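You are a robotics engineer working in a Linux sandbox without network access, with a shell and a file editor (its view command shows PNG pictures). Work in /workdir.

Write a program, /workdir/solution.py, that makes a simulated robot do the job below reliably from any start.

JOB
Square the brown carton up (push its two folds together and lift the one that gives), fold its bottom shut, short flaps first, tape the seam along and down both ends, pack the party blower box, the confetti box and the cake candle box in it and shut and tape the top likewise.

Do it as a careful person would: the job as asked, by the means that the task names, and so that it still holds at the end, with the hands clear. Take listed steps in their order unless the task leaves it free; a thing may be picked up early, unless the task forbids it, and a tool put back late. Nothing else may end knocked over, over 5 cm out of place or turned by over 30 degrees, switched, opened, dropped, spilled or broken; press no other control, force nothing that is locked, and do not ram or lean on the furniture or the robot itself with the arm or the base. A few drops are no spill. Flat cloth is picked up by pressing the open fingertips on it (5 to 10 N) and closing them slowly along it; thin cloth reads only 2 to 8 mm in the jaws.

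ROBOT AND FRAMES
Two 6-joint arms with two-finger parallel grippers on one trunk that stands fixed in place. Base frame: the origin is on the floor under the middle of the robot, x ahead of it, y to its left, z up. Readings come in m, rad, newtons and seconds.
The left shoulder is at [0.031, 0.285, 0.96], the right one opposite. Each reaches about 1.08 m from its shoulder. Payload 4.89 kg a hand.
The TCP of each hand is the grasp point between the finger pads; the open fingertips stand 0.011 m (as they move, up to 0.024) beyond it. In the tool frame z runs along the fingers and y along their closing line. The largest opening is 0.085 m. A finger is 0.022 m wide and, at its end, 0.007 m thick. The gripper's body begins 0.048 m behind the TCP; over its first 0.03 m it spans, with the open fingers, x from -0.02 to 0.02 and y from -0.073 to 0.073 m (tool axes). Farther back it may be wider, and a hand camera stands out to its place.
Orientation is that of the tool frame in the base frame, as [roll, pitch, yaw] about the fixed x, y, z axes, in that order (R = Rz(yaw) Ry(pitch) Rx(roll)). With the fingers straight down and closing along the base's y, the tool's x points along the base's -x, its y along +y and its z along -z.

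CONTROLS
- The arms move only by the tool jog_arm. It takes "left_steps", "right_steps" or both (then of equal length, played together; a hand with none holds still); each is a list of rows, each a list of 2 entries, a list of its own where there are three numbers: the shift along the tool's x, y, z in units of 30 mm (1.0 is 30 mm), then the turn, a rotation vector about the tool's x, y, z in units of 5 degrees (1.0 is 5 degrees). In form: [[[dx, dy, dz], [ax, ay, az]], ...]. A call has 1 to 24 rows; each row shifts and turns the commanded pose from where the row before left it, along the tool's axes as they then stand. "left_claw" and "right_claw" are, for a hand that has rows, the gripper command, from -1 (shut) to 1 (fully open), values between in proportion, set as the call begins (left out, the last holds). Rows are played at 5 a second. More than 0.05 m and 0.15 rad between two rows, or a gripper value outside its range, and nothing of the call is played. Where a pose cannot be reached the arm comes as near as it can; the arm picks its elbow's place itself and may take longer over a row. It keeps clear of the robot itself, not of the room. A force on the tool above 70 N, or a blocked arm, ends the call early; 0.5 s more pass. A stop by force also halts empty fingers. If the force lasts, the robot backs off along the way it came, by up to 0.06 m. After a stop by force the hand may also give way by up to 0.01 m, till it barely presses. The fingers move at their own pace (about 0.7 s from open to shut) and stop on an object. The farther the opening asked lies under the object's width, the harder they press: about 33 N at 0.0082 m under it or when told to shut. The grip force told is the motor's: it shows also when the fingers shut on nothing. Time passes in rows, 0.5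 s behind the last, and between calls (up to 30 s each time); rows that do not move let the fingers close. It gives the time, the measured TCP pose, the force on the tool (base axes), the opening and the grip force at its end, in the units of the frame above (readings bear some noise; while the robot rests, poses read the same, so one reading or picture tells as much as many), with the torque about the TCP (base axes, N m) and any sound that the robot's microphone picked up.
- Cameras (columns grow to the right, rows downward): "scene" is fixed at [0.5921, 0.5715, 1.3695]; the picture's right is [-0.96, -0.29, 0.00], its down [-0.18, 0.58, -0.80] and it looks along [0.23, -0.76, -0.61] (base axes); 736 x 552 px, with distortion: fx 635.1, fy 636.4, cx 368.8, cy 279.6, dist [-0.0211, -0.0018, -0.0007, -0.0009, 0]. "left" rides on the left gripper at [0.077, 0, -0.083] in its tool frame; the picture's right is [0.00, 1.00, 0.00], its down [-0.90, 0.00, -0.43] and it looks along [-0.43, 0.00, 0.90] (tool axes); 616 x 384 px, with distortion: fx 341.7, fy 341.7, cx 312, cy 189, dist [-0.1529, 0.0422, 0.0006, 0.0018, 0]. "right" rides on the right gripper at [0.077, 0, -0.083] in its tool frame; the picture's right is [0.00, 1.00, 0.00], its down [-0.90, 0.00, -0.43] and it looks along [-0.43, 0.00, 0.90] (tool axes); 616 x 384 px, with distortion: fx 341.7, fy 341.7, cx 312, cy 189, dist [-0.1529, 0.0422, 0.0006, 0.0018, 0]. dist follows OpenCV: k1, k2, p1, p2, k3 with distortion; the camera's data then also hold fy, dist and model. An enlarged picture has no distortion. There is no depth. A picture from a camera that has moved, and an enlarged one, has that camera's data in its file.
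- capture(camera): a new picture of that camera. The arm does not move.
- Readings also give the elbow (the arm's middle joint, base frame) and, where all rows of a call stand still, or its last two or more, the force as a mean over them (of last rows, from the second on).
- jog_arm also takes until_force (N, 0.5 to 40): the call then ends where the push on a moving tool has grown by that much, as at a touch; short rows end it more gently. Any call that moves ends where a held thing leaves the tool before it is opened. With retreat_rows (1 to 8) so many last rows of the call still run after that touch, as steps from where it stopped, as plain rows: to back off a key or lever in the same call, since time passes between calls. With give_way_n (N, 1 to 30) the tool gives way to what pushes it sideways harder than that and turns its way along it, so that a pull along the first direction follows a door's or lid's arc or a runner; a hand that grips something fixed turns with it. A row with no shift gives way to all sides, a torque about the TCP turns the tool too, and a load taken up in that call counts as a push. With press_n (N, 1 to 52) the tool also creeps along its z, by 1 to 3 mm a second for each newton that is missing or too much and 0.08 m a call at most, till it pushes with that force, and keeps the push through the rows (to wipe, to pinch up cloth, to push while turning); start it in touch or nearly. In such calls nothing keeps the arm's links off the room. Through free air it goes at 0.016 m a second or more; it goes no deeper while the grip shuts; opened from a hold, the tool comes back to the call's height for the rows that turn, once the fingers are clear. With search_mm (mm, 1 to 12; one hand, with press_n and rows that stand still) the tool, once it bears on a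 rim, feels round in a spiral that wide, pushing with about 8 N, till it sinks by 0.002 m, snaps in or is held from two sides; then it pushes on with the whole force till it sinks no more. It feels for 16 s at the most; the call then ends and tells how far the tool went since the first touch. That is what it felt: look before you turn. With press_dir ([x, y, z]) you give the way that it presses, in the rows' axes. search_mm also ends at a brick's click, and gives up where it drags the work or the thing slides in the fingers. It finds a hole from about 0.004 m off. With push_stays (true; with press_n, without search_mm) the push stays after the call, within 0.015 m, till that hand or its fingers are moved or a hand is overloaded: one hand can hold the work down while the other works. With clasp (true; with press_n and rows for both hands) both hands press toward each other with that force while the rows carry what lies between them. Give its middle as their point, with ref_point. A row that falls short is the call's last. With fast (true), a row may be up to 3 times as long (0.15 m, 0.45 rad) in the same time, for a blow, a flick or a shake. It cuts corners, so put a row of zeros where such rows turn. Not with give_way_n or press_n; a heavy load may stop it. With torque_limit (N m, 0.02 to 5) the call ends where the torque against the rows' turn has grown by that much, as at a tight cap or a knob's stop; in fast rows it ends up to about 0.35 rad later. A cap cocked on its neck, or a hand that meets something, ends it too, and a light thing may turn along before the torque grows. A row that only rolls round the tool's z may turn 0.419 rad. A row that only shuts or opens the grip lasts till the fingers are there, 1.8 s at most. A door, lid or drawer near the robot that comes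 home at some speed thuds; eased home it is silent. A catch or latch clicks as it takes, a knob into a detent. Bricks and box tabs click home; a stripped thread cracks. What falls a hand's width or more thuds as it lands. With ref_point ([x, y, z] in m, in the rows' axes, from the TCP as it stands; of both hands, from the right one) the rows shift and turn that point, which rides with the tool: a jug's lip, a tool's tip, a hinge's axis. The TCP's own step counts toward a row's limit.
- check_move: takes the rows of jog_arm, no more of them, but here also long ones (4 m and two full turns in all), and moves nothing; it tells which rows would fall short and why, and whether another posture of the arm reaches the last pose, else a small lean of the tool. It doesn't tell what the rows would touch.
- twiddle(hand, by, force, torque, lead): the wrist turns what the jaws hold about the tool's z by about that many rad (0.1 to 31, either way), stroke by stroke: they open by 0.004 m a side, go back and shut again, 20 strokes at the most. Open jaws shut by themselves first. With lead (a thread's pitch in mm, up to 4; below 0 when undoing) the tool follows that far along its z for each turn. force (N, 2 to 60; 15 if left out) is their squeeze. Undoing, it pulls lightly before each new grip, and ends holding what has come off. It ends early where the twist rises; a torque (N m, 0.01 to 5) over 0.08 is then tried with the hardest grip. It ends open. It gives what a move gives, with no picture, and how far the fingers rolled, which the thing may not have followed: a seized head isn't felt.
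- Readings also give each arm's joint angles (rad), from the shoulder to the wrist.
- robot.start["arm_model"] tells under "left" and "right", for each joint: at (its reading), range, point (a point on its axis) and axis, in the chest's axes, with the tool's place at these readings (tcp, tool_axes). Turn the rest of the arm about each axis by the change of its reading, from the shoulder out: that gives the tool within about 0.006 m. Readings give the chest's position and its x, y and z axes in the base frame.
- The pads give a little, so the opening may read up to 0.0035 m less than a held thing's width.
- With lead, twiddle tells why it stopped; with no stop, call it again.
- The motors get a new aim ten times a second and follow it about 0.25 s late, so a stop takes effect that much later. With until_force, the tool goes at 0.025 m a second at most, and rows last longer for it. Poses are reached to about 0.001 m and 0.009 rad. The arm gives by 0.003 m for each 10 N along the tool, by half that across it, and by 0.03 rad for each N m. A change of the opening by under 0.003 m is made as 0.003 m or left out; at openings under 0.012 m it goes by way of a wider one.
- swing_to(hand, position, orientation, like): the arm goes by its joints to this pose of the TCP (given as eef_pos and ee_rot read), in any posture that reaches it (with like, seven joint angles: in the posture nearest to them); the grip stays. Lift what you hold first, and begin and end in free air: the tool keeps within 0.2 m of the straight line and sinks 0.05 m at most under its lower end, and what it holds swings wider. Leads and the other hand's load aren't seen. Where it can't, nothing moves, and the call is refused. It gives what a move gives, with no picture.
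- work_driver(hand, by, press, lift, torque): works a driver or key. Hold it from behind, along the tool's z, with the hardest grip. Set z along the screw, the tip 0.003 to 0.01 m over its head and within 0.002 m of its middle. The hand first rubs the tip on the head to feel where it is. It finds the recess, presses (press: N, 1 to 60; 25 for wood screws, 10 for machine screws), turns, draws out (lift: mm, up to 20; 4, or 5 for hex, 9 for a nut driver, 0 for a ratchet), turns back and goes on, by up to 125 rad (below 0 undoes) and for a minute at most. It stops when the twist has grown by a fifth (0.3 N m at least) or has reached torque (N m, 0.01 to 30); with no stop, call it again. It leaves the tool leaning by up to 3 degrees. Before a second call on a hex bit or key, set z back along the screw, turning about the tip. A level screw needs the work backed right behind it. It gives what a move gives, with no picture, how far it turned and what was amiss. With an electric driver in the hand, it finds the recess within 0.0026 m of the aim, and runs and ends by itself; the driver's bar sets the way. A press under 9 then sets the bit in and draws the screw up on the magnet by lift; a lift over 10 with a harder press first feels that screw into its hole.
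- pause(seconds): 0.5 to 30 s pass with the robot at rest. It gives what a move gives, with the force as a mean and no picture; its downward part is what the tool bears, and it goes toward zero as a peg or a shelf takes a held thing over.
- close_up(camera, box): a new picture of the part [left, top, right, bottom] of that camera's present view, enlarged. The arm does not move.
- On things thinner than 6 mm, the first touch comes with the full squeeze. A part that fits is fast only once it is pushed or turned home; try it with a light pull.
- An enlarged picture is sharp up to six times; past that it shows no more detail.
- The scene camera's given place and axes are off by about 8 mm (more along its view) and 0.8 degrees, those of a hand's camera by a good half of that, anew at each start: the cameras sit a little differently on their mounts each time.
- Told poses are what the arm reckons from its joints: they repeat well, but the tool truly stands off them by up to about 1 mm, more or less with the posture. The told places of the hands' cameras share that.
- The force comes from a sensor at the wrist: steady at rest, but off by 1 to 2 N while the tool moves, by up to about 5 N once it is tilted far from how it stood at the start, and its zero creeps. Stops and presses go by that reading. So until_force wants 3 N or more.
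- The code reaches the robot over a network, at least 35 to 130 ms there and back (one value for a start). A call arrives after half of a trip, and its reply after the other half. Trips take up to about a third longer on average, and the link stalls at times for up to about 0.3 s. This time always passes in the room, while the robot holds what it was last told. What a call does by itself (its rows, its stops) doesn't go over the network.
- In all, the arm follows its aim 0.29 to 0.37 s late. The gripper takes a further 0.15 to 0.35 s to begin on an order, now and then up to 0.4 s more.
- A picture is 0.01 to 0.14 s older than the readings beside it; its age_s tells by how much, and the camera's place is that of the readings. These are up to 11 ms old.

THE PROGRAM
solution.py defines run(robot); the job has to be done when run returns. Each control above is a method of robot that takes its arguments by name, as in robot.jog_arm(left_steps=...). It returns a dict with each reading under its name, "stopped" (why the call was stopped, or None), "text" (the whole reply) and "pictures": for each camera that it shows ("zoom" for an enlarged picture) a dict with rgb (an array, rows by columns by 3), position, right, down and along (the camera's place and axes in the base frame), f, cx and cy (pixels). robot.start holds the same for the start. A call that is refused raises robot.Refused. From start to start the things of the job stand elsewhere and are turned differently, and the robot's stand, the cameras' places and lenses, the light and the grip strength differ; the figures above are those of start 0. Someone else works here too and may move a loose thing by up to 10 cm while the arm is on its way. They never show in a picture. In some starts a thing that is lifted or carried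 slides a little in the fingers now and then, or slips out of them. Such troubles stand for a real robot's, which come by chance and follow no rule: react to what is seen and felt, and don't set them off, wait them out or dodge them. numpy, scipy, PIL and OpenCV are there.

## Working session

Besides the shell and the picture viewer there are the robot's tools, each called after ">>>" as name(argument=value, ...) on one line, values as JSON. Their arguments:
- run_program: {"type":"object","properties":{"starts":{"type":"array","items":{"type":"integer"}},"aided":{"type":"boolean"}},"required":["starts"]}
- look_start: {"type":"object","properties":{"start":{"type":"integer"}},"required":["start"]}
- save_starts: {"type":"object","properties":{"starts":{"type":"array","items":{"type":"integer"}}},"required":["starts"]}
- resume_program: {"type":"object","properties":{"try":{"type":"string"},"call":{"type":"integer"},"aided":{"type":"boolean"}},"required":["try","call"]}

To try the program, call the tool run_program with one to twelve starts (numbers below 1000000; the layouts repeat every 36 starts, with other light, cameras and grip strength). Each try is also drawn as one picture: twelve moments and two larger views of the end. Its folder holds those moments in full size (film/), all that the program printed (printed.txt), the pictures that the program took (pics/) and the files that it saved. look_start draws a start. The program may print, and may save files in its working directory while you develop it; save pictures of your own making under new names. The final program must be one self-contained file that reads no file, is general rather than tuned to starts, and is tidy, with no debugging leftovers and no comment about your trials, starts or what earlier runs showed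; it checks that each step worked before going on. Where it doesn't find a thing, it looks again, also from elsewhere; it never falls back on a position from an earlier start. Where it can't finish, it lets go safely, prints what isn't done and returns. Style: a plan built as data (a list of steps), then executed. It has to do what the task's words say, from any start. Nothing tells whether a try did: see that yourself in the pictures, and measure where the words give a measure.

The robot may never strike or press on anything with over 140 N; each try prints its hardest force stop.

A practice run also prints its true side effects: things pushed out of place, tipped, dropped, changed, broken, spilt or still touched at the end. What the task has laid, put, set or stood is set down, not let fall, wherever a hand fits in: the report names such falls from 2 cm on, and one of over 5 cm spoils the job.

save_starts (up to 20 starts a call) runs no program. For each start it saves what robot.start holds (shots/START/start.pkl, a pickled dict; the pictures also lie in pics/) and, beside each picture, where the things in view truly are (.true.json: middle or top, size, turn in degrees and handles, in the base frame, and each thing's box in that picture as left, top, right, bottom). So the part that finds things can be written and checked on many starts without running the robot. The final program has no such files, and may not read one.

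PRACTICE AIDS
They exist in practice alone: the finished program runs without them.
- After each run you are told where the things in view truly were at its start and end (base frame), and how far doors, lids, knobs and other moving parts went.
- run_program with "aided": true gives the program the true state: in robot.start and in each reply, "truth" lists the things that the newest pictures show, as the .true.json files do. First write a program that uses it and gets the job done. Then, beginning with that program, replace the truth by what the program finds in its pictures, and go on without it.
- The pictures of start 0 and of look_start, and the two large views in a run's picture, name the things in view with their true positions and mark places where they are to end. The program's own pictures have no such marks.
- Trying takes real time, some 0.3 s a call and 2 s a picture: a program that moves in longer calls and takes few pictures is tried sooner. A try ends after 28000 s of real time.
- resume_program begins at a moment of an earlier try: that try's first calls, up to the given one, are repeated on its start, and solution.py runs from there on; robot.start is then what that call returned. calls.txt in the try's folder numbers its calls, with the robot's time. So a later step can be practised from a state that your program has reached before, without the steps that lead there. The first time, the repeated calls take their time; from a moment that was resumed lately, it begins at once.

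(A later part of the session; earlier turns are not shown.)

```bash
cd /workdir && wc -l src/*.py && ls dev && cat src/g_main.py
```

```text
  204 src/a_geo.py
  194 src/b_motion.py
  148 src/c_world.py
  379 src/d_vision.py
  140 src/e_job.py
  660 src/f_steps.py
   61 src/g_main.py
 1786 total
aid.py
brief.sh
build.py
clasp.py
data.py
dr.py
dry.py
dry2.py
e1.py
ed.py
edges.json
edges.py
last.sh
lay2.py
lay3.py
layouts.py
lib0.py
lib1.py
log.sh
mont.py
old_long.py
old_stand.py
packsim.py
plan_view.py
reboxes.py
reheld.py
resume.py
revis.py
show.sh
src_052
vis.py
x1.py
x_cal.py
x_drop.py
x_ends.py
x_t.py
x_verbose.py
zm.sh


# ---------------------------------------------------------------- the plan

# After a setback the robot lets go, looks at everything afresh and goes on from so many steps back.
Step = namedtuple("Step", "name act back", defaults=[0])
MOST_SETBACKS = 8


def shutting(end):
    return [Step(f"fold the {end}'s short flaps", fold_short_flaps),
            Step(f"fold the {end}'s long flaps", fold_long_flaps),
            Step(f"tape the {end}", tape_seam),
            Step(f"put the tape gun back after the {end}", put_gun_back),
            Step(f"check the {end}'s tape", check_tape, back=2)]


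PLAN = [
    Step("lay the flat carton ready", lay_ready),
    Step("square the carton up", square_up, back=1),
    Step("stand it up, bottom on top", stand_up),
    Step("make it stay square", true_up, back=1),
    *shutting("bottom"),
    Step("tip the carton on its side", tip_over),
    Step("stand it on its bottom", stand_up),
    Step("spread the long flaps", spread_long_flaps),
    *(Step("pack the " + name, partial(pack, name=name)) for name in BOXES),
    *shutting("top"),
    Step("take the hands away", lambda job: job.arms.retire(*HANDS)),
]


def make_safe(job):
    """Returns whether the hands could be emptied and taken away."""
    for _ in range(3):
        try:
            let_go(job)
            return True
        except Exception as trouble:
            print(f"While letting go: {trouble}.")
    return False


def run(robot):
    job, number, setbacks, unsure = Job(robot), 0, Counter(), True
    while number < len(PLAN):
        step = PLAN[number]
        try:
            if unsure:
                job.survey()
            job.note(step.name)
            step.act(job)
            number, unsure = number + 1, False
        except Exception as trouble:
            print(f"Setback while trying to {step.name}: {trouble}.")
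            setbacks[step.name] += 1
            if not make_safe(job) or setbacks[step.name] > MOST_SETBACKS:
                print("Not done: " + "; ".join(rest.name for rest in PLAN[number:]) + ".")
                return
            number, unsure = number - step.back, True
    print("The carton is packed and taped.")
```

```bash
cd /workdir && sed -n 1,420p src/f_steps.py
```

```text
# ---------------------------------------------------------------- opening the carton

WORK_HEADING = 50.0
OPENED, STOOD_CORNER = 25.0, 53.0
PINCH_DEPTH = 0.012
TIP_HEADING, TIP_LEAN, TIP_PITCH = 30.0, 30.0, 50.0


def sides(poses):
    """Turns a list of {hand: pose} into {hand: list of poses}."""
    return {hand: [pair[hand] for pair in poses] for hand in poses[0]}


def best_place(job, carton, places, room):
    """Of (x, y, heading, cost), the cheapest place that leaves this room beside the other things."""
    def cost(place):
        block = carton.at(flat_pose(*place[:3])).block
        gaps = [min(gap_between(block, thing) for thing in things) for things in (job.world.left_things(), job.world.right_things())]
        return place[3] + sum(200 * max(0.0, want - gap) ** 2 / want for want, gap in zip(room, gaps))
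    return flat_pose(*min(places, key=cost)[:3])


def fold_pose(frame, way, y, z=0.0, lean=0.0):
    """The open fingers against the lying carton's left (way 1) or right (way -1) fold."""
    return frame @ aim((0, y, z + 0.003 + 0.011 * sin(lean)), (0, -way * sin(lean), -cos(lean)), (0, way, 0), fingertip(0.05))


def flat_place(job):
    """Where the flat carton leaves room for a hand at each fold, in reach of both."""
    world, fold, places = job.world, (LONG + SHORT) / 2 + 0.023, []
    for x, y, heading in product(np.arange(0.755, 0.84, 0.025), np.arange(-0.38, -0.09, 0.01), (0, -10, 10)):
        frame = flat_pose(x, y, heading)
        left = [joints_for("left", fold_pose(frame, 1, fold - advance, 0, lean)) for advance, lean in ((0.055, 0), (0.11, 20))]
        if x > world.edge + 0.1 and all(angles is not None and angles[2] > 0.4 for angles in left):
            room = min(room_for_hand(fold_pose(frame, way, way * fold), world.left_things() + world.right_things()) for way in (1, -1))
            places.append((x, y, heading, abs(y + 0.25) + 2 * abs(x - 0.78) + 0.005 * abs(heading) + 20 * max(0.0, 0.02 - room)))
    return best_place(job, world.carton, places, (0.03, 0.03))


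def lay_ready(job):
    """Slides the flat carton to where both hands can get at its folds."""
    arms, world = job.arms, job.world
    for _ in range(5):
        carton, goal = world.carton, flat_place(job)
        far, angle = apart(carton.frame, goal)
        if carton.corner > OPENED or (far < 0.015 and angle < 4):
            return

        def tips(frame, height):
            return {"left": aim(apply(frame, (-0.07, 0.14, height)), (0.3, -0.3, -1), (-1, 0, 0), fingertip(0) + 0.004),
                    "right": aim(apply(frame, (-0.02, -0.14, height)), (0, 0, -1), (-1, 0, 0), fingertip(0))}
        for hand, pose in tips(carton.frame, 0.07).items():
            arms.travel(hand, pose, grip=0)
        arms.follow(**tips(carton.frame, 0.02))
        arms.push(11, 0.03, left=-UP, right=-UP)
        sunk = {hand: arms.aimed[hand][2, 3] - pose[2, 3] for hand, pose in tips(carton.frame, 0).items()}
        way = [tips(blend(carton.frame, goal, share), 0) for share in np.linspace(0, 1, 7)[1:]]
        arms.follow(step=0.012, rest=1, **{hand: [shift(z=sunk[hand]) @ pose for pose in poses] for hand, poses in sides(way).items()})
        arms.nudge(left=0.07 * UP, right=0.07 * UP)
        job.see_carton(carton.at(goal))
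    raise Trouble("the flat carton does not come to lie ready")


def square_up(job):
    """Pushes the two folds together and lifts the one that gives till the walls stand square."""
    arms, carton = job.arms, job.world.carton
    if carton.corner > OPENED:
        return
    frame, across = carton.frame, carton.frame[:3, 1]
    fold = LONG / 2 + carton.skew + 0.011
    for hand, way in zip(HANDS, (1, -1)):
        arms.travel(hand, fold_pose(frame, way, way * (fold + 0.012), 0.1), grip=0.05)
    arms.approach(left=fold_pose(frame, 1, fold + 0.012), right=fold_pose(frame, -1, -fold - 0.012))
    arms.push(7, 0.03, left=-across, right=across)
    left, right = (apply(inverse(frame), arms.pose(hand)[:3, 3])[1] for hand in HANDS)

    def folds(corner, squeeze):
        closed = SHORT * (1 - cos(corner))
        advance = min(closed, 0.08)
        return {"left": fold_pose(frame, 1, left - advance - squeeze, 0, np.clip((corner - 35) / 2, 0, 20)),
                "right": fold_pose(frame, -1, right + closed - advance + squeeze, SHORT * (sin(corner) - sin(carton.corner)))}
    arms.follow(step=0.008, **folds(carton.corner, 0.0145))
    rise = [(4, 0.0145), (7, 0.01), (11, 0.0065), (18, 0.0035), (30, 0.001)] + [(corner, 0) for corner in range(40, 91, 10)]
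    arms.follow(step=0.008, swing=3.5, **sides([folds(*stage) for stage in rise if stage[0] > carton.corner]))
    back = [folds(corner, 0)["right"] for corner in range(80, 39, -10)]
    arms.follow(step=0.015, right=back + [shift(*-0.025 * across) @ back[-1], shift(*-0.035 * across + 0.08 * UP) @ back[-1]])
    arms.nudge(left=0.02 * across + 0.01 * UP)
    arms.nudge(left=0.05 * across + 0.16 * UP)
    floor = left - 0.011 - 0.08 - LONG / 2
    job.see_carton(carton.at(frame @ shift(y=floor - SHORT / 2 * cos(42)), corner=42.0))
    if job.world.carton.corner <= OPENED:
        raise Trouble("the carton has not opened")


def pinch_pose(carton, lean=0.0, back=0.0):
    """The hand on the middle of the back wall's flap, leaning outward."""
    point = (carton.half_depth, -carton.skew, WALL / 2 + FLAP - PINCH_DEPTH + back)
    return carton.body @ aim(point, (-sin(lean), 0, -cos(lean)), (0, -1, 0))


def pinch(job, pose, free):
    """Takes the flap with the right hand, coming from a free pose."""
    arms = job.arms
    arms.travel("right", free, grip=0.055)
    arms.approach(right=pose)
    arms.take("right", 0, 0.0015, 0.014, "the flap")
    job.world.held.add("carton")


def let_go_of_flap(job):
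    job.arms.release("right", 0.05)
    job.arms.nudge(right=0.07 * UP)
    job.world.held.discard("carton")


def work_place(job):
    """Where the standing carton is in reach of both hands, clear of the other things and of a hand that takes a box."""
    world = job.world
    standing = replace(world.carton, corner=90.0, lying=False, flaps=(0.0,) * 4)
    x, places = max(0.7, world.edge + 0.1), []
    for y in np.arange(-0.32, -0.17, 0.01):
        spread = standing.at(flat_pose(x, y, WORK_HEADING), flaps=(-36.0, 0.0, -36.0, 0.0)).plates()
        rooms = [max(room_for_hand(grip, spread) for grip in box_grips(name, box)[:2]) for name, box in world.boxes.items()]
        places.append((x, y, WORK_HEADING, abs(y + 0.2) + 5 * standing.sealed * max(0.0, 0.025 - min(rooms))))
    return best_place(job, standing, places, (0.035, 0.03))


def stand_up(job):
    """Takes the carton by its back wall's flap, the roof's as it lies, and stands it at the work place with that flap on top."""
    arms, world, carton = job.arms, job.world, job.world.carton
    goal = carton.at(work_place(job), lying=False, corner=max(carton.corner, STOOD_CORNER))

    def stands_there():
        far, angle = apart(world.carton.frame, goal.frame)
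        return not world.carton.lying and far < 0.035 and angle < 12
    if stands_there():
        return
    lean = (16 if carton.sealed else 22) * carton.lying
    start = shift(z=0.004 * carton.lying) @ pinch_pose(carton, lean)
    pinch(job, start, shift(*0.06 * carton.body[:3, 2]) @ start)
    world.other_states = [goal]
    hand, half = inverse(carton.block.pose) @ pinch_pose(carton), carton.block.half

    def hanging(frame, pitch):
        """The hand's pose where the carton, tipped up by that much, hangs just clear of the things on the table."""
        return frame @ shift(z=half[0] * cos(pitch) + half[2] * sin(pitch) + 0.03) @ turn(y=pitch - 90) @ hand
    midway, first = blend(carton.frame, replace(goal, heading=carton.heading).frame, 0.7), lean if carton.lying else 90
    way = [hanging(blend(carton.frame, midway, share), first + (90 - first) * share) for share in np.linspace(0, 1, 9)]
    arms.follow(step=0.02, swing=4.5, right=way + [shift(z=0.03) @ pinch_pose(goal)], rest=2)
    arms.follow(step=0.003, until=4, right=shift(z=-0.003) @ pinch_pose(goal))
    let_go_of_flap(job)
    job.see_carton(goal, carton)
    if not stands_there():
        raise Trouble("the carton does not stand at the work place")


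def fork_pose(carton, back=0.0):
    """The left hand's open fingers astride the corner between the front wall and the left wall."""
    half = carton.corner / 2
    inward = np.array([sin(half), -cos(half), 0])
    depth = (0.015 * cos(half) - CARD / 2) / sin(half) - back
    point = np.array([-carton.half_depth, LONG / 2 + carton.skew, 0.02]) + depth * inward
    return carton.body @ aim(point, inward * sin(58) - UP * cos(58), -inward, fingertip(0.03) - 0.007)


def true_up(job):
    """Shears the standing carton past square so that it springs back to square."""
    arms, farthest = job.arms, 130.0
    for _ in range(4):
        carton = job.world.carton
        if carton.corner > 85:
            return
        pinch(job, pinch_pose(carton), pinch_pose(carton, back=0.07))
        arms.travel("left", fork_pose(carton, 0.07), grip=0.03)
        arms.approach(left=fork_pose(carton, 0.008))

        def stages(start, end):
            return sides([{"left": fork_pose(replace(carton, corner=corner)), "right": pinch_pose(replace(carton, corner=corner), back=0.002)}
                          for corner in np.linspace(start, end, 12)])
        arms.follow(step=0.012, rest=2, **stages(carton.corner, farthest))
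        arms.follow(step=0.015, **stages(farthest, 90))
        arms.follow(left=fork_pose(replace(carton, corner=90.0), 0.08))
        let_go_of_flap(job)
        job.see_carton(replace(carton, corner=90.0))
        farthest = min(150.0, farthest + 1.3 * (90 - job.world.carton.corner))
    raise Trouble("the carton does not stay square")


# ---------------------------------------------------------------- folding the flaps

def flap_pose(carton, wall, fold, radius, lean, sway=0.0, face=1):
    """The shut fingertips on the outer (face 1) or inner (face -1) side of a flap that is folded so far."""
    out = np.array([(-1, 0, 0), (0, 1, 0), (1, 0, 0), (0, -1, 0)][wall], float)
    hinge = out * SHORT / 2 + UP * carton.rim if wall in (FRONT, BACK) else out * LONG / 2 + UP * (carton.rim - 0.004)
    normal = face * (out * cos(fold) + UP * sin(fold))
    along = -UP - out * sin(lean) / cos(lean) - np.cross(UP, out) * sin(sway) / cos(sway)
    bulk = 0.002 + np.abs(normal @ aim((0, 0, 0), along, out)[:3, :2]) @ (0.01, 0.006)
    return carton.frame @ aim(hinge + radius * (UP * cos(fold) - out * sin(fold)) + bulk * normal, along, out, fingertip(0))


def sweep_flaps(job, pair, folds):
    """Brings both hands down to the first fold, takes them through the others and lifts them off."""
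    arms = job.arms
    for hand, pose in pair(folds[0]).items():
        arms.travel(hand, pose @ shift(z=-0.045), grip=0)
    arms.approach(**pair(folds[0]))
    for start, end in zip(folds, folds[1:]):
        arms.follow(step=0.015, rest=1, **sides([pair(fold) for fold in np.linspace(start, end, 2 + int(abs(end - start) / 7))]))
    arms.follow(**{hand: arms.aimed[hand] @ shift(z=-0.05) for hand in HANDS})


def long_flap_poses(carton, radius, lean, face):
    return lambda fold: {"left": flap_pose(carton, BACK, fold, radius, lean, lean + 5, face),
                         "right": flap_pose(carton, FRONT, fold, radius, lean, 0, face)}


def spread_long_flaps(job):
    """Bends both long flaps outward, so that the hand and its camera fit in between."""
    for farthest in (-65, -80):
        carton = job.world.carton
        sweep_flaps(job, long_flap_poses(carton, 0.06, 20, -1), (max(carton.flaps[FRONT], carton.flaps[BACK]) + 22, farthest, -10))
        job.see_carton(replace(carton, flaps=(-33.0, carton.flaps[LEFT], -33.0, carton.flaps[RIGHT])))
        if max(job.world.carton.flaps[FRONT], job.world.carton.flaps[BACK]) < -22:
            return
    raise Trouble("the long flaps do not stay spread")


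def fold_short_flaps(job):
    """Folds both short flaps well into the carton, so that they spring back to level."""
    for deepest in (165, 172, 172):
        carton = job.world.carton

        def pair(fold):
            return {"left": flap_pose(carton, LEFT, fold, 0.058, np.clip(165 - fold, 5, 25)),
                    "right": flap_pose(carton, RIGHT, fold, 0.058, np.interp(fold, (20, 80, 130, 160), (3, 14, 14, 5)))}
        sweep_flaps(job, pair, (min(carton.flaps[LEFT], carton.flaps[RIGHT], 60) - 22, deepest, 70))
        job.see_carton(replace(carton, flaps=(carton.flaps[FRONT], 92.0, carton.flaps[BACK], 92.0)))
        if min(job.world.carton.flaps[LEFT], job.world.carton.flaps[RIGHT]) > 83:
            return
    raise Trouble("the short flaps do not stay down")


def fold_long_flaps(job):
    """Folds both long flaps down on the short ones; they spring half way back."""
    carton = job.world.carton
    sweep_flaps(job, long_flap_poses(carton, 0.05, 25, 1), (min(carton.flaps[FRONT], carton.flaps[BACK]) - 24, 95, 30))
    job.see_carton(replace(carton, flaps=(45.0, carton.flaps[LEFT], 45.0, carton.flaps[RIGHT])))
    if min(job.world.carton.flaps[FRONT], job.world.carton.flaps[BACK]) < 28:
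        raise Trouble("the long flaps are not folded")


# ---------------------------------------------------------------- taping

TAPE_DOWN, GUN_LIFT = 0.058, 0.14


def gets_down_to(job, grip, height):
    """Whether the right hand can come down to this grip from that height."""
    world = job.world
    things = world.carton.plates() + world.boxes_besides(None)
    return reaches("right", [shift(z=share * height) @ grip for share in (1, 0.5, 0)]) and room_for_hand(grip, things) > 0


def working_grip(job):
    """The grip to tape with, twisted a little where the arm's reach needs that, or None if the gun does not lie ready for it."""
    gun = job.world.gun
    nominal = gun @ GUN_GRIP
    grips = (shift(*nominal[:3, 3]) @ turn(z=twist) @ pose_of(axes=nominal[:3, :3]) for twist in sorted(range(-14, 15), key=abs))
    return next((grip for grip in grips if gets_down_to(job, grip, GUN_LIFT)), None) if gun[2, 2] > 0.7 else None


def grip_gun(job, grip, in_gun, widths, height, place):
    """Grips the gun, so that the hand has that pose in the gun's frame, to be set down at that place."""
    arms, world = job.arms, job.world
    opening = min(0.085, widths[1] + 0.032)
    arms.travel("right", shift(z=height) @ grip, grip=opening)
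    arms.follow(right=shift(z=0.07) @ grip)
    arms.approach(right=grip)
    arms.take("right", 0, *widths, "the tape gun")
    world.held.add("gun")
    arms.load["right"] = np.column_stack([apply(inverse(in_gun), GUN_BALLS[:, :3]), GUN_BALLS[:, 3]])

    def put_down():
        arms.travel("right", shift(z=height) @ place @ in_gun)
        if not arms.follow(step=0.005, until=10, right=shift(z=0.015) @ place @ in_gun):
            arms.follow(step=0.003, until=5, right=shift(z=-0.01) @ place @ in_gun)
        arms.release("right", opening)
        world.held.discard("gun")
        world.gun = world.gun_home
        drawn = arms.aimed["right"] @ shift(z=-0.04)
        arms.follow(step=0.015, right=[drawn, shift(z=0.06) @ drawn])
    job.put_down = put_down


def take_gun(job):
    world, grip = job.world, working_grip(job)
    if grip is None:
        raise Trouble("the tape gun does not lie ready")
    if world.gun_home is None:
        world.gun_home = grip @ inverse(GUN_GRIP)
    grip_gun(job, grip, GUN_GRIP, (0.019, 0.028), GUN_LIFT, world.gun_home)
    job.gauge_gun()
    job.arms.follow(step=0.02, right=shift(z=GUN_LIFT) @ grip)


def fetch_gun(job):
    """Brings a fallen gun back to its place. One that stands on its edge is taken by its roll, and leant over till it settles on its side."""
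    gun, place, height = job.world.gun, job.world.gun_home, 0.08
    if gun[2, 2] < -0.7:
        raise Trouble("the tape gun lies upside down")
    point, widths, tilts = apply(gun, GUN_HOLD[:3, 3]), (0.019, 0.028), (30, 15, 0, -15)
    if gun[2, 2] < 0.7:
        point, widths, tilts = apply(gun, (-0.112, HUB[1], 0)) + 0.036 * UP, (0.044, 0.062), (0, 15, -15, 30, -30)
        edge, lean = (-ROLLER, 40) if gun[2, 1] > 0 else (HUB[1] + ROLL, -40)
        place = place @ shift(0, edge, -GUN_HEIGHT) @ turn(x=lean) @ shift(0, -edge, GUN_HEIGHT)
    level = flat_pose(*point[:2], heading_of(gun), point[2])
    for sway, tilt, spin in product((0, 12, -12), tilts, (0, 180)):
        hand = turn(y=-tilt) @ turn(x=180) @ turn(z=spin)
        grip, in_gun = level @ turn(x=sway) @ hand, inverse(gun) @ level @ hand
        if gets_down_to(job, grip, height) and gets_down_to(job, place @ in_gun, height):
            grip_gun(job, grip, in_gun, widths, height, place)
            job.arms.follow(step=0.02, right=shift(z=height) @ grip)
            job.put_down()
            return
    raise Trouble("the tape gun is out of reach")


def ready_gun(job):
    """Sees to it that the gun lies ready to be taken."""
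    for _ in range(3):
        job.see_gun()
        if working_grip(job) is not None:
            return
        fetch_gun(job)
    raise Trouble("the tape gun does not come to lie ready")


def put_gun_back(job):
    world = job.world
    for _ in range(3):
        if "gun" in world.held:
            job.put_down()
        ready_gun(job)
        far, angle = apart(world.gun @ shift(*GUN_MIDDLE), world.gun_home @ shift(*GUN_MIDDLE))
        if far < 0.02 and angle < 10:
            world.gun_home = None
            return
        take_gun(job)
    raise Trouble("the tape gun does not come to lie in its place")


def tape_seam(job):
    """Holds the long flaps shut with the left hand and tapes up one end, along the seam and down the other end."""
    if job.world.gun_home is not None:
        ready_gun(job)
    arms, carton = job.arms, job.world.carton
    frame, top, end = carton.frame, carton.rim + CARD / 2, LONG / 2 + CARD / 2
    along, grip = frame[:3, 1], GUN_GRIP

    def astride(height, opening):
        return frame @ aim((0, 0.07, top + 0.007 + height), (0, -sin(40), -cos(40)), (0, 1, 0), fingertip(opening))

    def beside(height):
        return frame @ aim((0.06, -0.03, top + 0.006 + height), (-0.55, -0.7, -1), (1, 0, 0), fingertip(0))

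    def gun(y, z, lean):
        axes = np.column_stack([(0, 0, -1), (0, -1, 0), (-1, 0, 0)])
        return frame @ pose_of((0, y, top + z), axes) @ turn(z=lean) @ grip

    def roller():
        """Where the roller is aimed, along the seam and over the top."""
        return apply(inverse(frame), (arms.aimed["right"] @ inverse(grip))[:3, 3])[1:] - (0, top)

    arms.travel("left", astride(0.11, 0.075), grip=0.075)
    free = {"left": arms.force("left")}
    arms.follow(step=0.012, left=astride(0.03, 0.075))
    arms.follow(step=0.005, grips={"left": 0.05}, left=astride(0.002, 0.05))
    arms.push(22, 0.03, zero=free, left=-UP)
    job.see_carton(replace(carton, flaps=(90.0,) * 4), keep_left=True)
    if apart(frame, job.world.carton.frame)[0] > 0.015:
        raise Trouble("the carton has moved from under the hand")
    frame = job.world.carton.frame
    job.world.other_states = [replace(job.world.carton, flaps=carton.flaps)]
    job.see_gun()
    take_gun(job)

    arms.travel("right", gun(-end - 0.07, 0.07, 0))
    grip = job.grip_on_gun(7)
    arms.follow(step=0.02, right=[gun(-end - 0.045, -0.02, 0), gun(-end - ROLLER - 0.012, -TAPE_DOWN + 0.006, 0)], rest=1)
    arms.push(8, 0.045, give=0.002, right=along)
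    arms.follow(step=0.006, right=gun(roller()[0], -0.009, 0))
    arms.follow(step=0.008, right=[gun(-end - ROLLER - 0.004, -0.009, 0), gun(-end - ROLLER, 0.018, 0)], rest=1)
    grip = job.grip_on_gun(14)
    arms.follow(step=0.008, right=gun(-end + 0.007, 0.018, 0), rest=1)
    arms.push(12, 0.03, right=-UP)
    pressed = roller()[1]
    arms.follow(step=0.008, right=gun(0.02, pressed, 0))

    arms.follow(left=[shift(*0.03 * along + 0.04 * UP) @ arms.aimed["left"], shift(*0.05 * frame[:3, 0]) @ beside(0.06)], grips={"left": 0})
    arms.follow(step=0.015, left=beside(0.006), rest=1)
    arms.push(22, 0.03, left=-UP)

    arms.follow(step=0.008, right=[gun(end - 0.007, pressed, 0), gun(end - 0.007, 0.018, 0)], rest=1)
    grip = job.grip_on_gun(14)
    leaning = [gun(end - 0.007 + 0.025 * share, 0.018, 65 * share) for share in np.linspace(0, 1, 9)]
    arms.follow(step=0.01, right=leaning + [gun(end + ROLLER + 0.008, -0.011, 65)], rest=1)
    arms.push(8, 0.04, give=0.0007, right=-along)
    wall = roller()[0]
    arms.follow(step=0.006, right=gun(wall, -TAPE_DOWN, 65))
    arms.follow(swing=4, right=gun(wall, -TAPE_DOWN, 30), rest=1)
    arms.follow(step=0.015, right=[gun(end + 0.035, -TAPE_DOWN, 55), gun(end + 0.06, 0.06, 45)])
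    arms.nudge(left=0.08 * UP + 0.04 * frame[:3, 0])
    arms.retire("left")


def check_tape(job):
    """Looks that the flaps stay shut and that the tape runs along the seam and down both ends."""
    views = job.see_carton(job.world.carton, *job.world.other_states)
```

```bash
cd /workdir && sed -n 420,660p src/f_steps.py
```

```text
    views = job.see_carton(job.world.carton, *job.world.other_states)
    carton = job.world.carton
    if min(carton.flaps) < 80:
        raise Trouble("the flaps do not stay shut")
    for ends in ((("right", -125, 35), ("left", 90, 35)), (("left", 120, 45), ("right", -100, 45))):
        for hand, azimuth, elevation in ends:
            job.arms.retire(other_than(hand))
            end = apply(carton.frame, (0, np.sign(azimuth) * LONG / 2, carton.rim - 0.03))
            views += job.look(hand, end, carton.heading + azimuth, elevation, 0.29)
        gaps = tape_gaps(views, carton)
        if not gaps:
            return
    raise Trouble("no tape shows on " + ", ".join(gaps))


# ---------------------------------------------------------------- turning over and packing

# Grips on a box as the hand's lean and its place along the box. Those for packing centre the hand and its camera over it.
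PACKING_GRIP = ((0, -0.02), (11, 0.0), (21, 0.014))
ANY_GRIP = PACKING_GRIP + ((-12, -0.004), (-24, -0.008))


def tip_over(job):
    """Clasps the carton by its short walls and lays it down with the open end toward the robot."""
    arms, carton = job.arms, job.world.carton
    if carton.lying:
        return
    opening, along = 0.05, carton.frame[:3, 1]
    lying = carton.at(flat_pose(max(carton.x, 0.74), carton.y, TIP_HEADING), corner=180 - carton.corner, flaps=(0.0,) * 4, lying=True, sealed=True)

    def fingers(way, lean, pitch, back, tip):
        point = (0, way * (LONG / 2 + CARD / 2 + 0.011 * cos(lean) + back), 0)
        return aim(point, (cos(lean) * sin(pitch), -way * sin(lean), -cos(lean) * cos(pitch)), (0, way, 0), tip)

    def clasp(share, back=0.0, height=0.0):
        """The left hand's two fingertips turn the carton; the right hand's shut ones are its pivot."""
        level = blend(carton.frame, lying.frame, share) @ shift(z=carton.middle + (lying.middle - carton.middle) * share + height)
        return {"left": level @ fingers(1, TIP_LEAN, TIP_PITCH - 90 * share, back, fingertip(opening) - 0.004),
                "right": level @ fingers(-1, 22, 30 - 30 * share, back, fingertip(0) - 0.004)}
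    for hand, width in zip(HANDS, (opening, 0)):
        arms.travel(hand, clasp(0, 0.03, 0.07)[hand], grip=width)
    arms.approach(**sides([clasp(0, 0.03), clasp(0, 0.008)]))
    arms.push(9, 0.03, left=-along, right=along)
    squeeze = np.mean([(arms.aimed[hand] - clasp(0)[hand])[:3, 3] @ along * way for hand, way in zip(HANDS, (1, -1))])
    job.world.held.add("carton")
    job.world.other_states = [lying]
    way = [clasp(share, squeeze, 0.025 + 0.04 * sin(180 * share)) for share in np.linspace(0, 1, 13)]
    arms.follow(step=0.012, swing=4, **sides(way))
    arms.follow(step=0.006, rest=1, **clasp(1, squeeze))
    arms.follow(step=0.01, **clasp(1, 0.02))
    arms.follow(**clasp(1, 0.035, 0.09))
    job.world.held.discard("carton")
    job.see_carton(lying, carton)
    if not job.world.carton.lying:
        raise Trouble("the carton has not tipped over")


def box_grips(name, pose, styles=ANY_GRIP):
    """The ways to take a box across its width."""
    box, _, width, height = as_it_lies(name, pose)
    return [box @ aim((end * ahead, 0, height / 2 - 0.016), (end * sin(lean), 0, -cos(lean)), (end, 0, 0), fingertip(width))
            for (lean, ahead), end in product(styles, (1, -1))]


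def room_for_hand(grip, blocks, opening=0.08):
    """The least gap between these blocks and a hand that comes down to this grip."""
    hand = gripper_balls(opening)
    points = np.vstack([apply(shift(z=height) @ grip, hand[:, :3]) for height in (0, 0.05, 0.1)])
    return min((distance_to(block, points) - np.tile(hand[:, 3], 3)).min() for block in blocks)


def reach_to_spare(hand, grip):
    """A margin, much like a gap, that is above 0 where the arm gets down to this grip without being stretched out."""
    way = [shift(z=0.1) @ grip, grip]
    return 0.1 * (min(joints_for(hand, pose)[2] for pose in way) - 0.3) if reaches(hand, way) else 0.0


def best_grip(world, hand, name, box, styles=ANY_GRIP):
    """The grip on a box lying there with the most room and reach to spare, and that margin."""
    around = world.carton.plates() + world.boxes_besides(name)
    best = (None, 0.0)
    for rank, grip in enumerate(box_grips(name, box, styles)):
        margin = min(reach_to_spare(hand, grip), 0.012 - 0.0003 * rank)
        if margin > best[1]:
            best = max(best, (grip, min(margin, room_for_hand(grip, around) - 0.003)), key=lambda found: found[1])
    return best


def pick_box(job, hand, name, grip):
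    """Takes the box with about that grip and lifts it. Returns its pose in the tool frame."""
    arms, world = job.arms, job.world
    height = 0.1 + 0.12 * world.in_carton(world.boxes[name])
    arms.travel(hand, shift(z=height) @ grip, grip=0.08)
    job.see_box(hand, name)
    box = world.boxes[name]
    grip = min(box_grips(name, box), key=lambda other: apart(grip, other)[1])
    _, length, width, _ = as_it_lies(name, box)
    arms.follow(step=0.02, **{hand: shift(z=height - 0.05) @ grip})
    arms.approach(6, **{hand: grip})
    arms.take(hand, width - 0.004, width - 0.0033, width + 0.004, "the " + name)
    world.held.add(name)
    in_hand = inverse(grip) @ box
    arms.load[hand] = balls(apply(in_hand, (0.025 - length / 2, 0, 0.005)), apply(in_hand, (length / 2 - 0.025, 0, 0.005)), 0.027, 3)
    job.put_down = lambda: set_box_down(job, hand, name, in_hand, box, height)
    arms.follow(step=0.02, **{hand: shift(z=height) @ grip})
    return in_hand


def set_box_down(job, hand, name, in_hand, place, height, most_slide=np.inf):
    arms = job.arms
    arms.travel(hand, shift(z=height) @ place @ inverse(in_hand))
    slide = box_slide(job.view(hand), name, arms.pose(hand), in_hand)
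    if abs(slide) > most_slide:
        raise Trouble(f"the {name} sits askew in the fingers")
    grip = place @ shift(-slide * (abs(slide) > 0.004)) @ inverse(in_hand)
    job.world.boxes[name] = place
    arms.follow(**{hand: shift(z=height) @ grip})
    arms.approach(8, **{hand: shift(z=0.02) @ grip})
    arms.follow(step=0.003, until=4, **{hand: shift(z=-0.005) @ grip})
    arms.release(hand, arms.opening(hand) + 0.017)
    job.world.held.discard(name)
    arms.follow(step=0.02, **{hand: shift(z=height) @ grip})


def relay_place(world, hand, name, in_hand, roll):
    """A free place on the table or the board where this hand can set the box, rolled by that much, and the right hand can take it."""
    half, board, others = np.array(BOXES[name]) / 2, Block(world.board, np.array(BOARD) / 2), world.boxes_besides(name)
    around = others + world.carton.plates()
    rolled = shift(z=half[1] * sin(roll) + half[2] * (cos(roll) - 1)) @ turn(x=roll)

    def margins(box, on_board):
        """What that place has to spare, the quickest to reckon first."""
        yield 0.2 * world.inside_table(footprint(box))
        for other in others + [board] * (not on_board):
            yield gap_between(box, other) - 0.01
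        grip = box.pose @ rolled @ inverse(in_hand)
        yield reach_to_spare(hand, grip)
        yield room_for_hand(grip, around) - 0.003
        yield best_grip(world, "right", name, box.pose, PACKING_GRIP)[1]
    most, best = 0.0, None
    for spacing, angle in ((0.025, 30), (0.012, 15)):
        for x, y, heading in product(np.arange(world.edge + 0.25, world.edge, -spacing), np.arange(-0.125, 0.25, spacing), range(0, 360, angle)):
            box = Block(flat_pose(x, y, heading, TABLE + half[2]), half)
            on_board = np.all(np.abs(apply(inverse(world.board), corners_of(box)))[:, :2] < board.half[:2])
            box = Block(shift(z=BOARD[2] * on_board) @ box.pose, half)
            if all(margin > most for margin in margins(box, on_board)):
                most, best = min(margins(box, on_board)), box.pose @ rolled
        if best is not None:
            return best
    raise Trouble(f"there is no place to set the {name} down")


def rake_way(world, name):
    """A hand, its pose with the fingertips on the box, and the pull that brings the box best toward where it can be taken."""
    box, others, plates = world.boxes[name], world.boxes_besides(name), world.carton.plates()
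    top, inside, floor = box[:3, 3] + UP * as_it_lies(name, box)[3] / 2, world.in_carton(box), world.floor_under(box)
    goal = world.carton.frame[:2, 3] if inside else (world.edge + 0.13, 0.1)
    fences = others + plates[::3] + [Block(world.board, np.array(BOARD) / 2)] * int(floor == 0)

    def gap(pull):
        block = box_block(name, shift(*pull) @ box)
        return min([0.005, world.inside_table(footprint(block))] + [gap_between(block, fence) for fence in fences])

    def worth(pull):
        end = shift(*pull) @ box
        return max(best_grip(world, hand, name, end)[1] for hand in HANDS) - 0.02 * np.linalg.norm(end[:2, 3] - goal) - 0.02 * np.linalg.norm(pull)
    pulls = [far * np.array([cos(way), sin(way), 0]) for way, far in product(range(0, 360, 20), (0.02, 0.04, 0.065, 0.09))]
    pulls = [pull for pull in pulls if all(gap(share * pull) >= gap(0 * pull) - 0.001 for share in (0.3, 0.6, 1))
             and (inside or world.floor_under(shift(*pull + 0.012 * unit(pull)) @ box) == floor)]
    for pull, lean, way, hand in product(sorted(pulls, key=worth, reverse=True), (20, 0, 40), range(0, 360, 30), HANDS):
        away = np.array([cos(way), sin(way), 0])
        touch = aim(top, away * sin(lean) - UP * cos(lean), -away, fingertip(0) + 0.004)
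        if all(reach_to_spare(hand, pose) > 0.01 and room_for_hand(pose, others + plates, 0.0) > 0.003 for pose in (touch, shift(*pull) @ touch)):
            return hand, touch, pull
    raise Trouble(f"no hand gets at the {name}")


def rake(job, name):
    """Draws a box along with a fingertip on its top."""
    arms, height = job.arms, 0.1 + 0.12 * job.world.in_carton(job.world.boxes[name])
    hand, touch, pull = rake_way(job.world, name)
    arms.retire(other_than(hand))
    arms.travel(hand, shift(z=height) @ touch, grip=0)
    arms.follow(**{hand: shift(z=height - 0.05) @ touch})
    arms.approach(6, **{hand: shift(z=0.012) @ touch})
    arms.push(4, 0.03, **{hand: -UP})
    arms.nudge(step=0.008, **{hand: pull})
    arms.nudge(**{hand: height * UP})
    job.survey()


def lies_packed(world, name):
    """Whether the box lies flat on the stack in the middle of the carton, where the short flaps swing clear of it."""
    box = inverse(world.carton.frame) @ world.boxes[name]
    return box[2, 2] > 0.7 and abs(box[0, 3]) < 0.022 and abs(box[1, 3]) + abs(box[1, 0]) * BOXES[name][0] / 2 < 0.012


def pack(job, name):
    """Sets a box on the stack in the carton. Where the right hand cannot take it as it lies, it is first laid ready for it."""
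    arms, world = job.arms, job.world
    for _ in range(8):
        if lies_packed(world, name):
            world.packed.append(name)
            del world.boxes[name]
            job.see_carton(world.carton)
            return
        grips = [(hand, styles, best_grip(world, hand, name, world.boxes[name], styles)[0])
                 for hand, styles in (("right", PACKING_GRIP), ("left", ANY_GRIP), ("right", ANY_GRIP))]
        hand, styles, grip = next((way for way in grips if way[2] is not None), grips[0])
        if grip is None:
            rake(job, name)
            continue
        arms.retire(other_than(hand))
        in_hand = pick_box(job, hand, name, grip)
        if world.boxes[name][2, 2] < 0.7:
            set_box_down(job, hand, name, in_hand, relay_place(world, hand, name, in_hand, 45), 0.1)
            job.survey()
        elif styles == ANY_GRIP:
            set_box_down(job, hand, name, in_hand, relay_place(world, hand, name, in_hand, 0), 0.1)
        else:
            place = world.carton.frame @ shift(z=world.stack + BOXES[name][2] / 2) @ turn(z=180 * (in_hand[0, 0] > 0))
            set_box_down(job, hand, name, in_hand, place, 0.205 - world.stack, most_slide=0.012)
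            job.see_box(hand, name)
    raise Trouble(f"the {name} does not come to lie in the carton")


def let_go(job):
    """Sets down what the hands still hold and takes them away."""
    arms, world = job.arms, job.world
    arms.forget_aims()
    if "carton" in world.held and arms.holding:
        arms.follow(step=0.003, until=4, right=shift(z=-0.04) @ arms.aimed["right"])
        arms.release("right", 0.05)
    if not arms.holding:
        world.held.clear()
    for hand in HANDS:
        arms.back_off(hand)
    for hand in list(arms.holding):
        arms.retire(other_than(hand))
        job.put_down()
    arms.retire(*HANDS)
```

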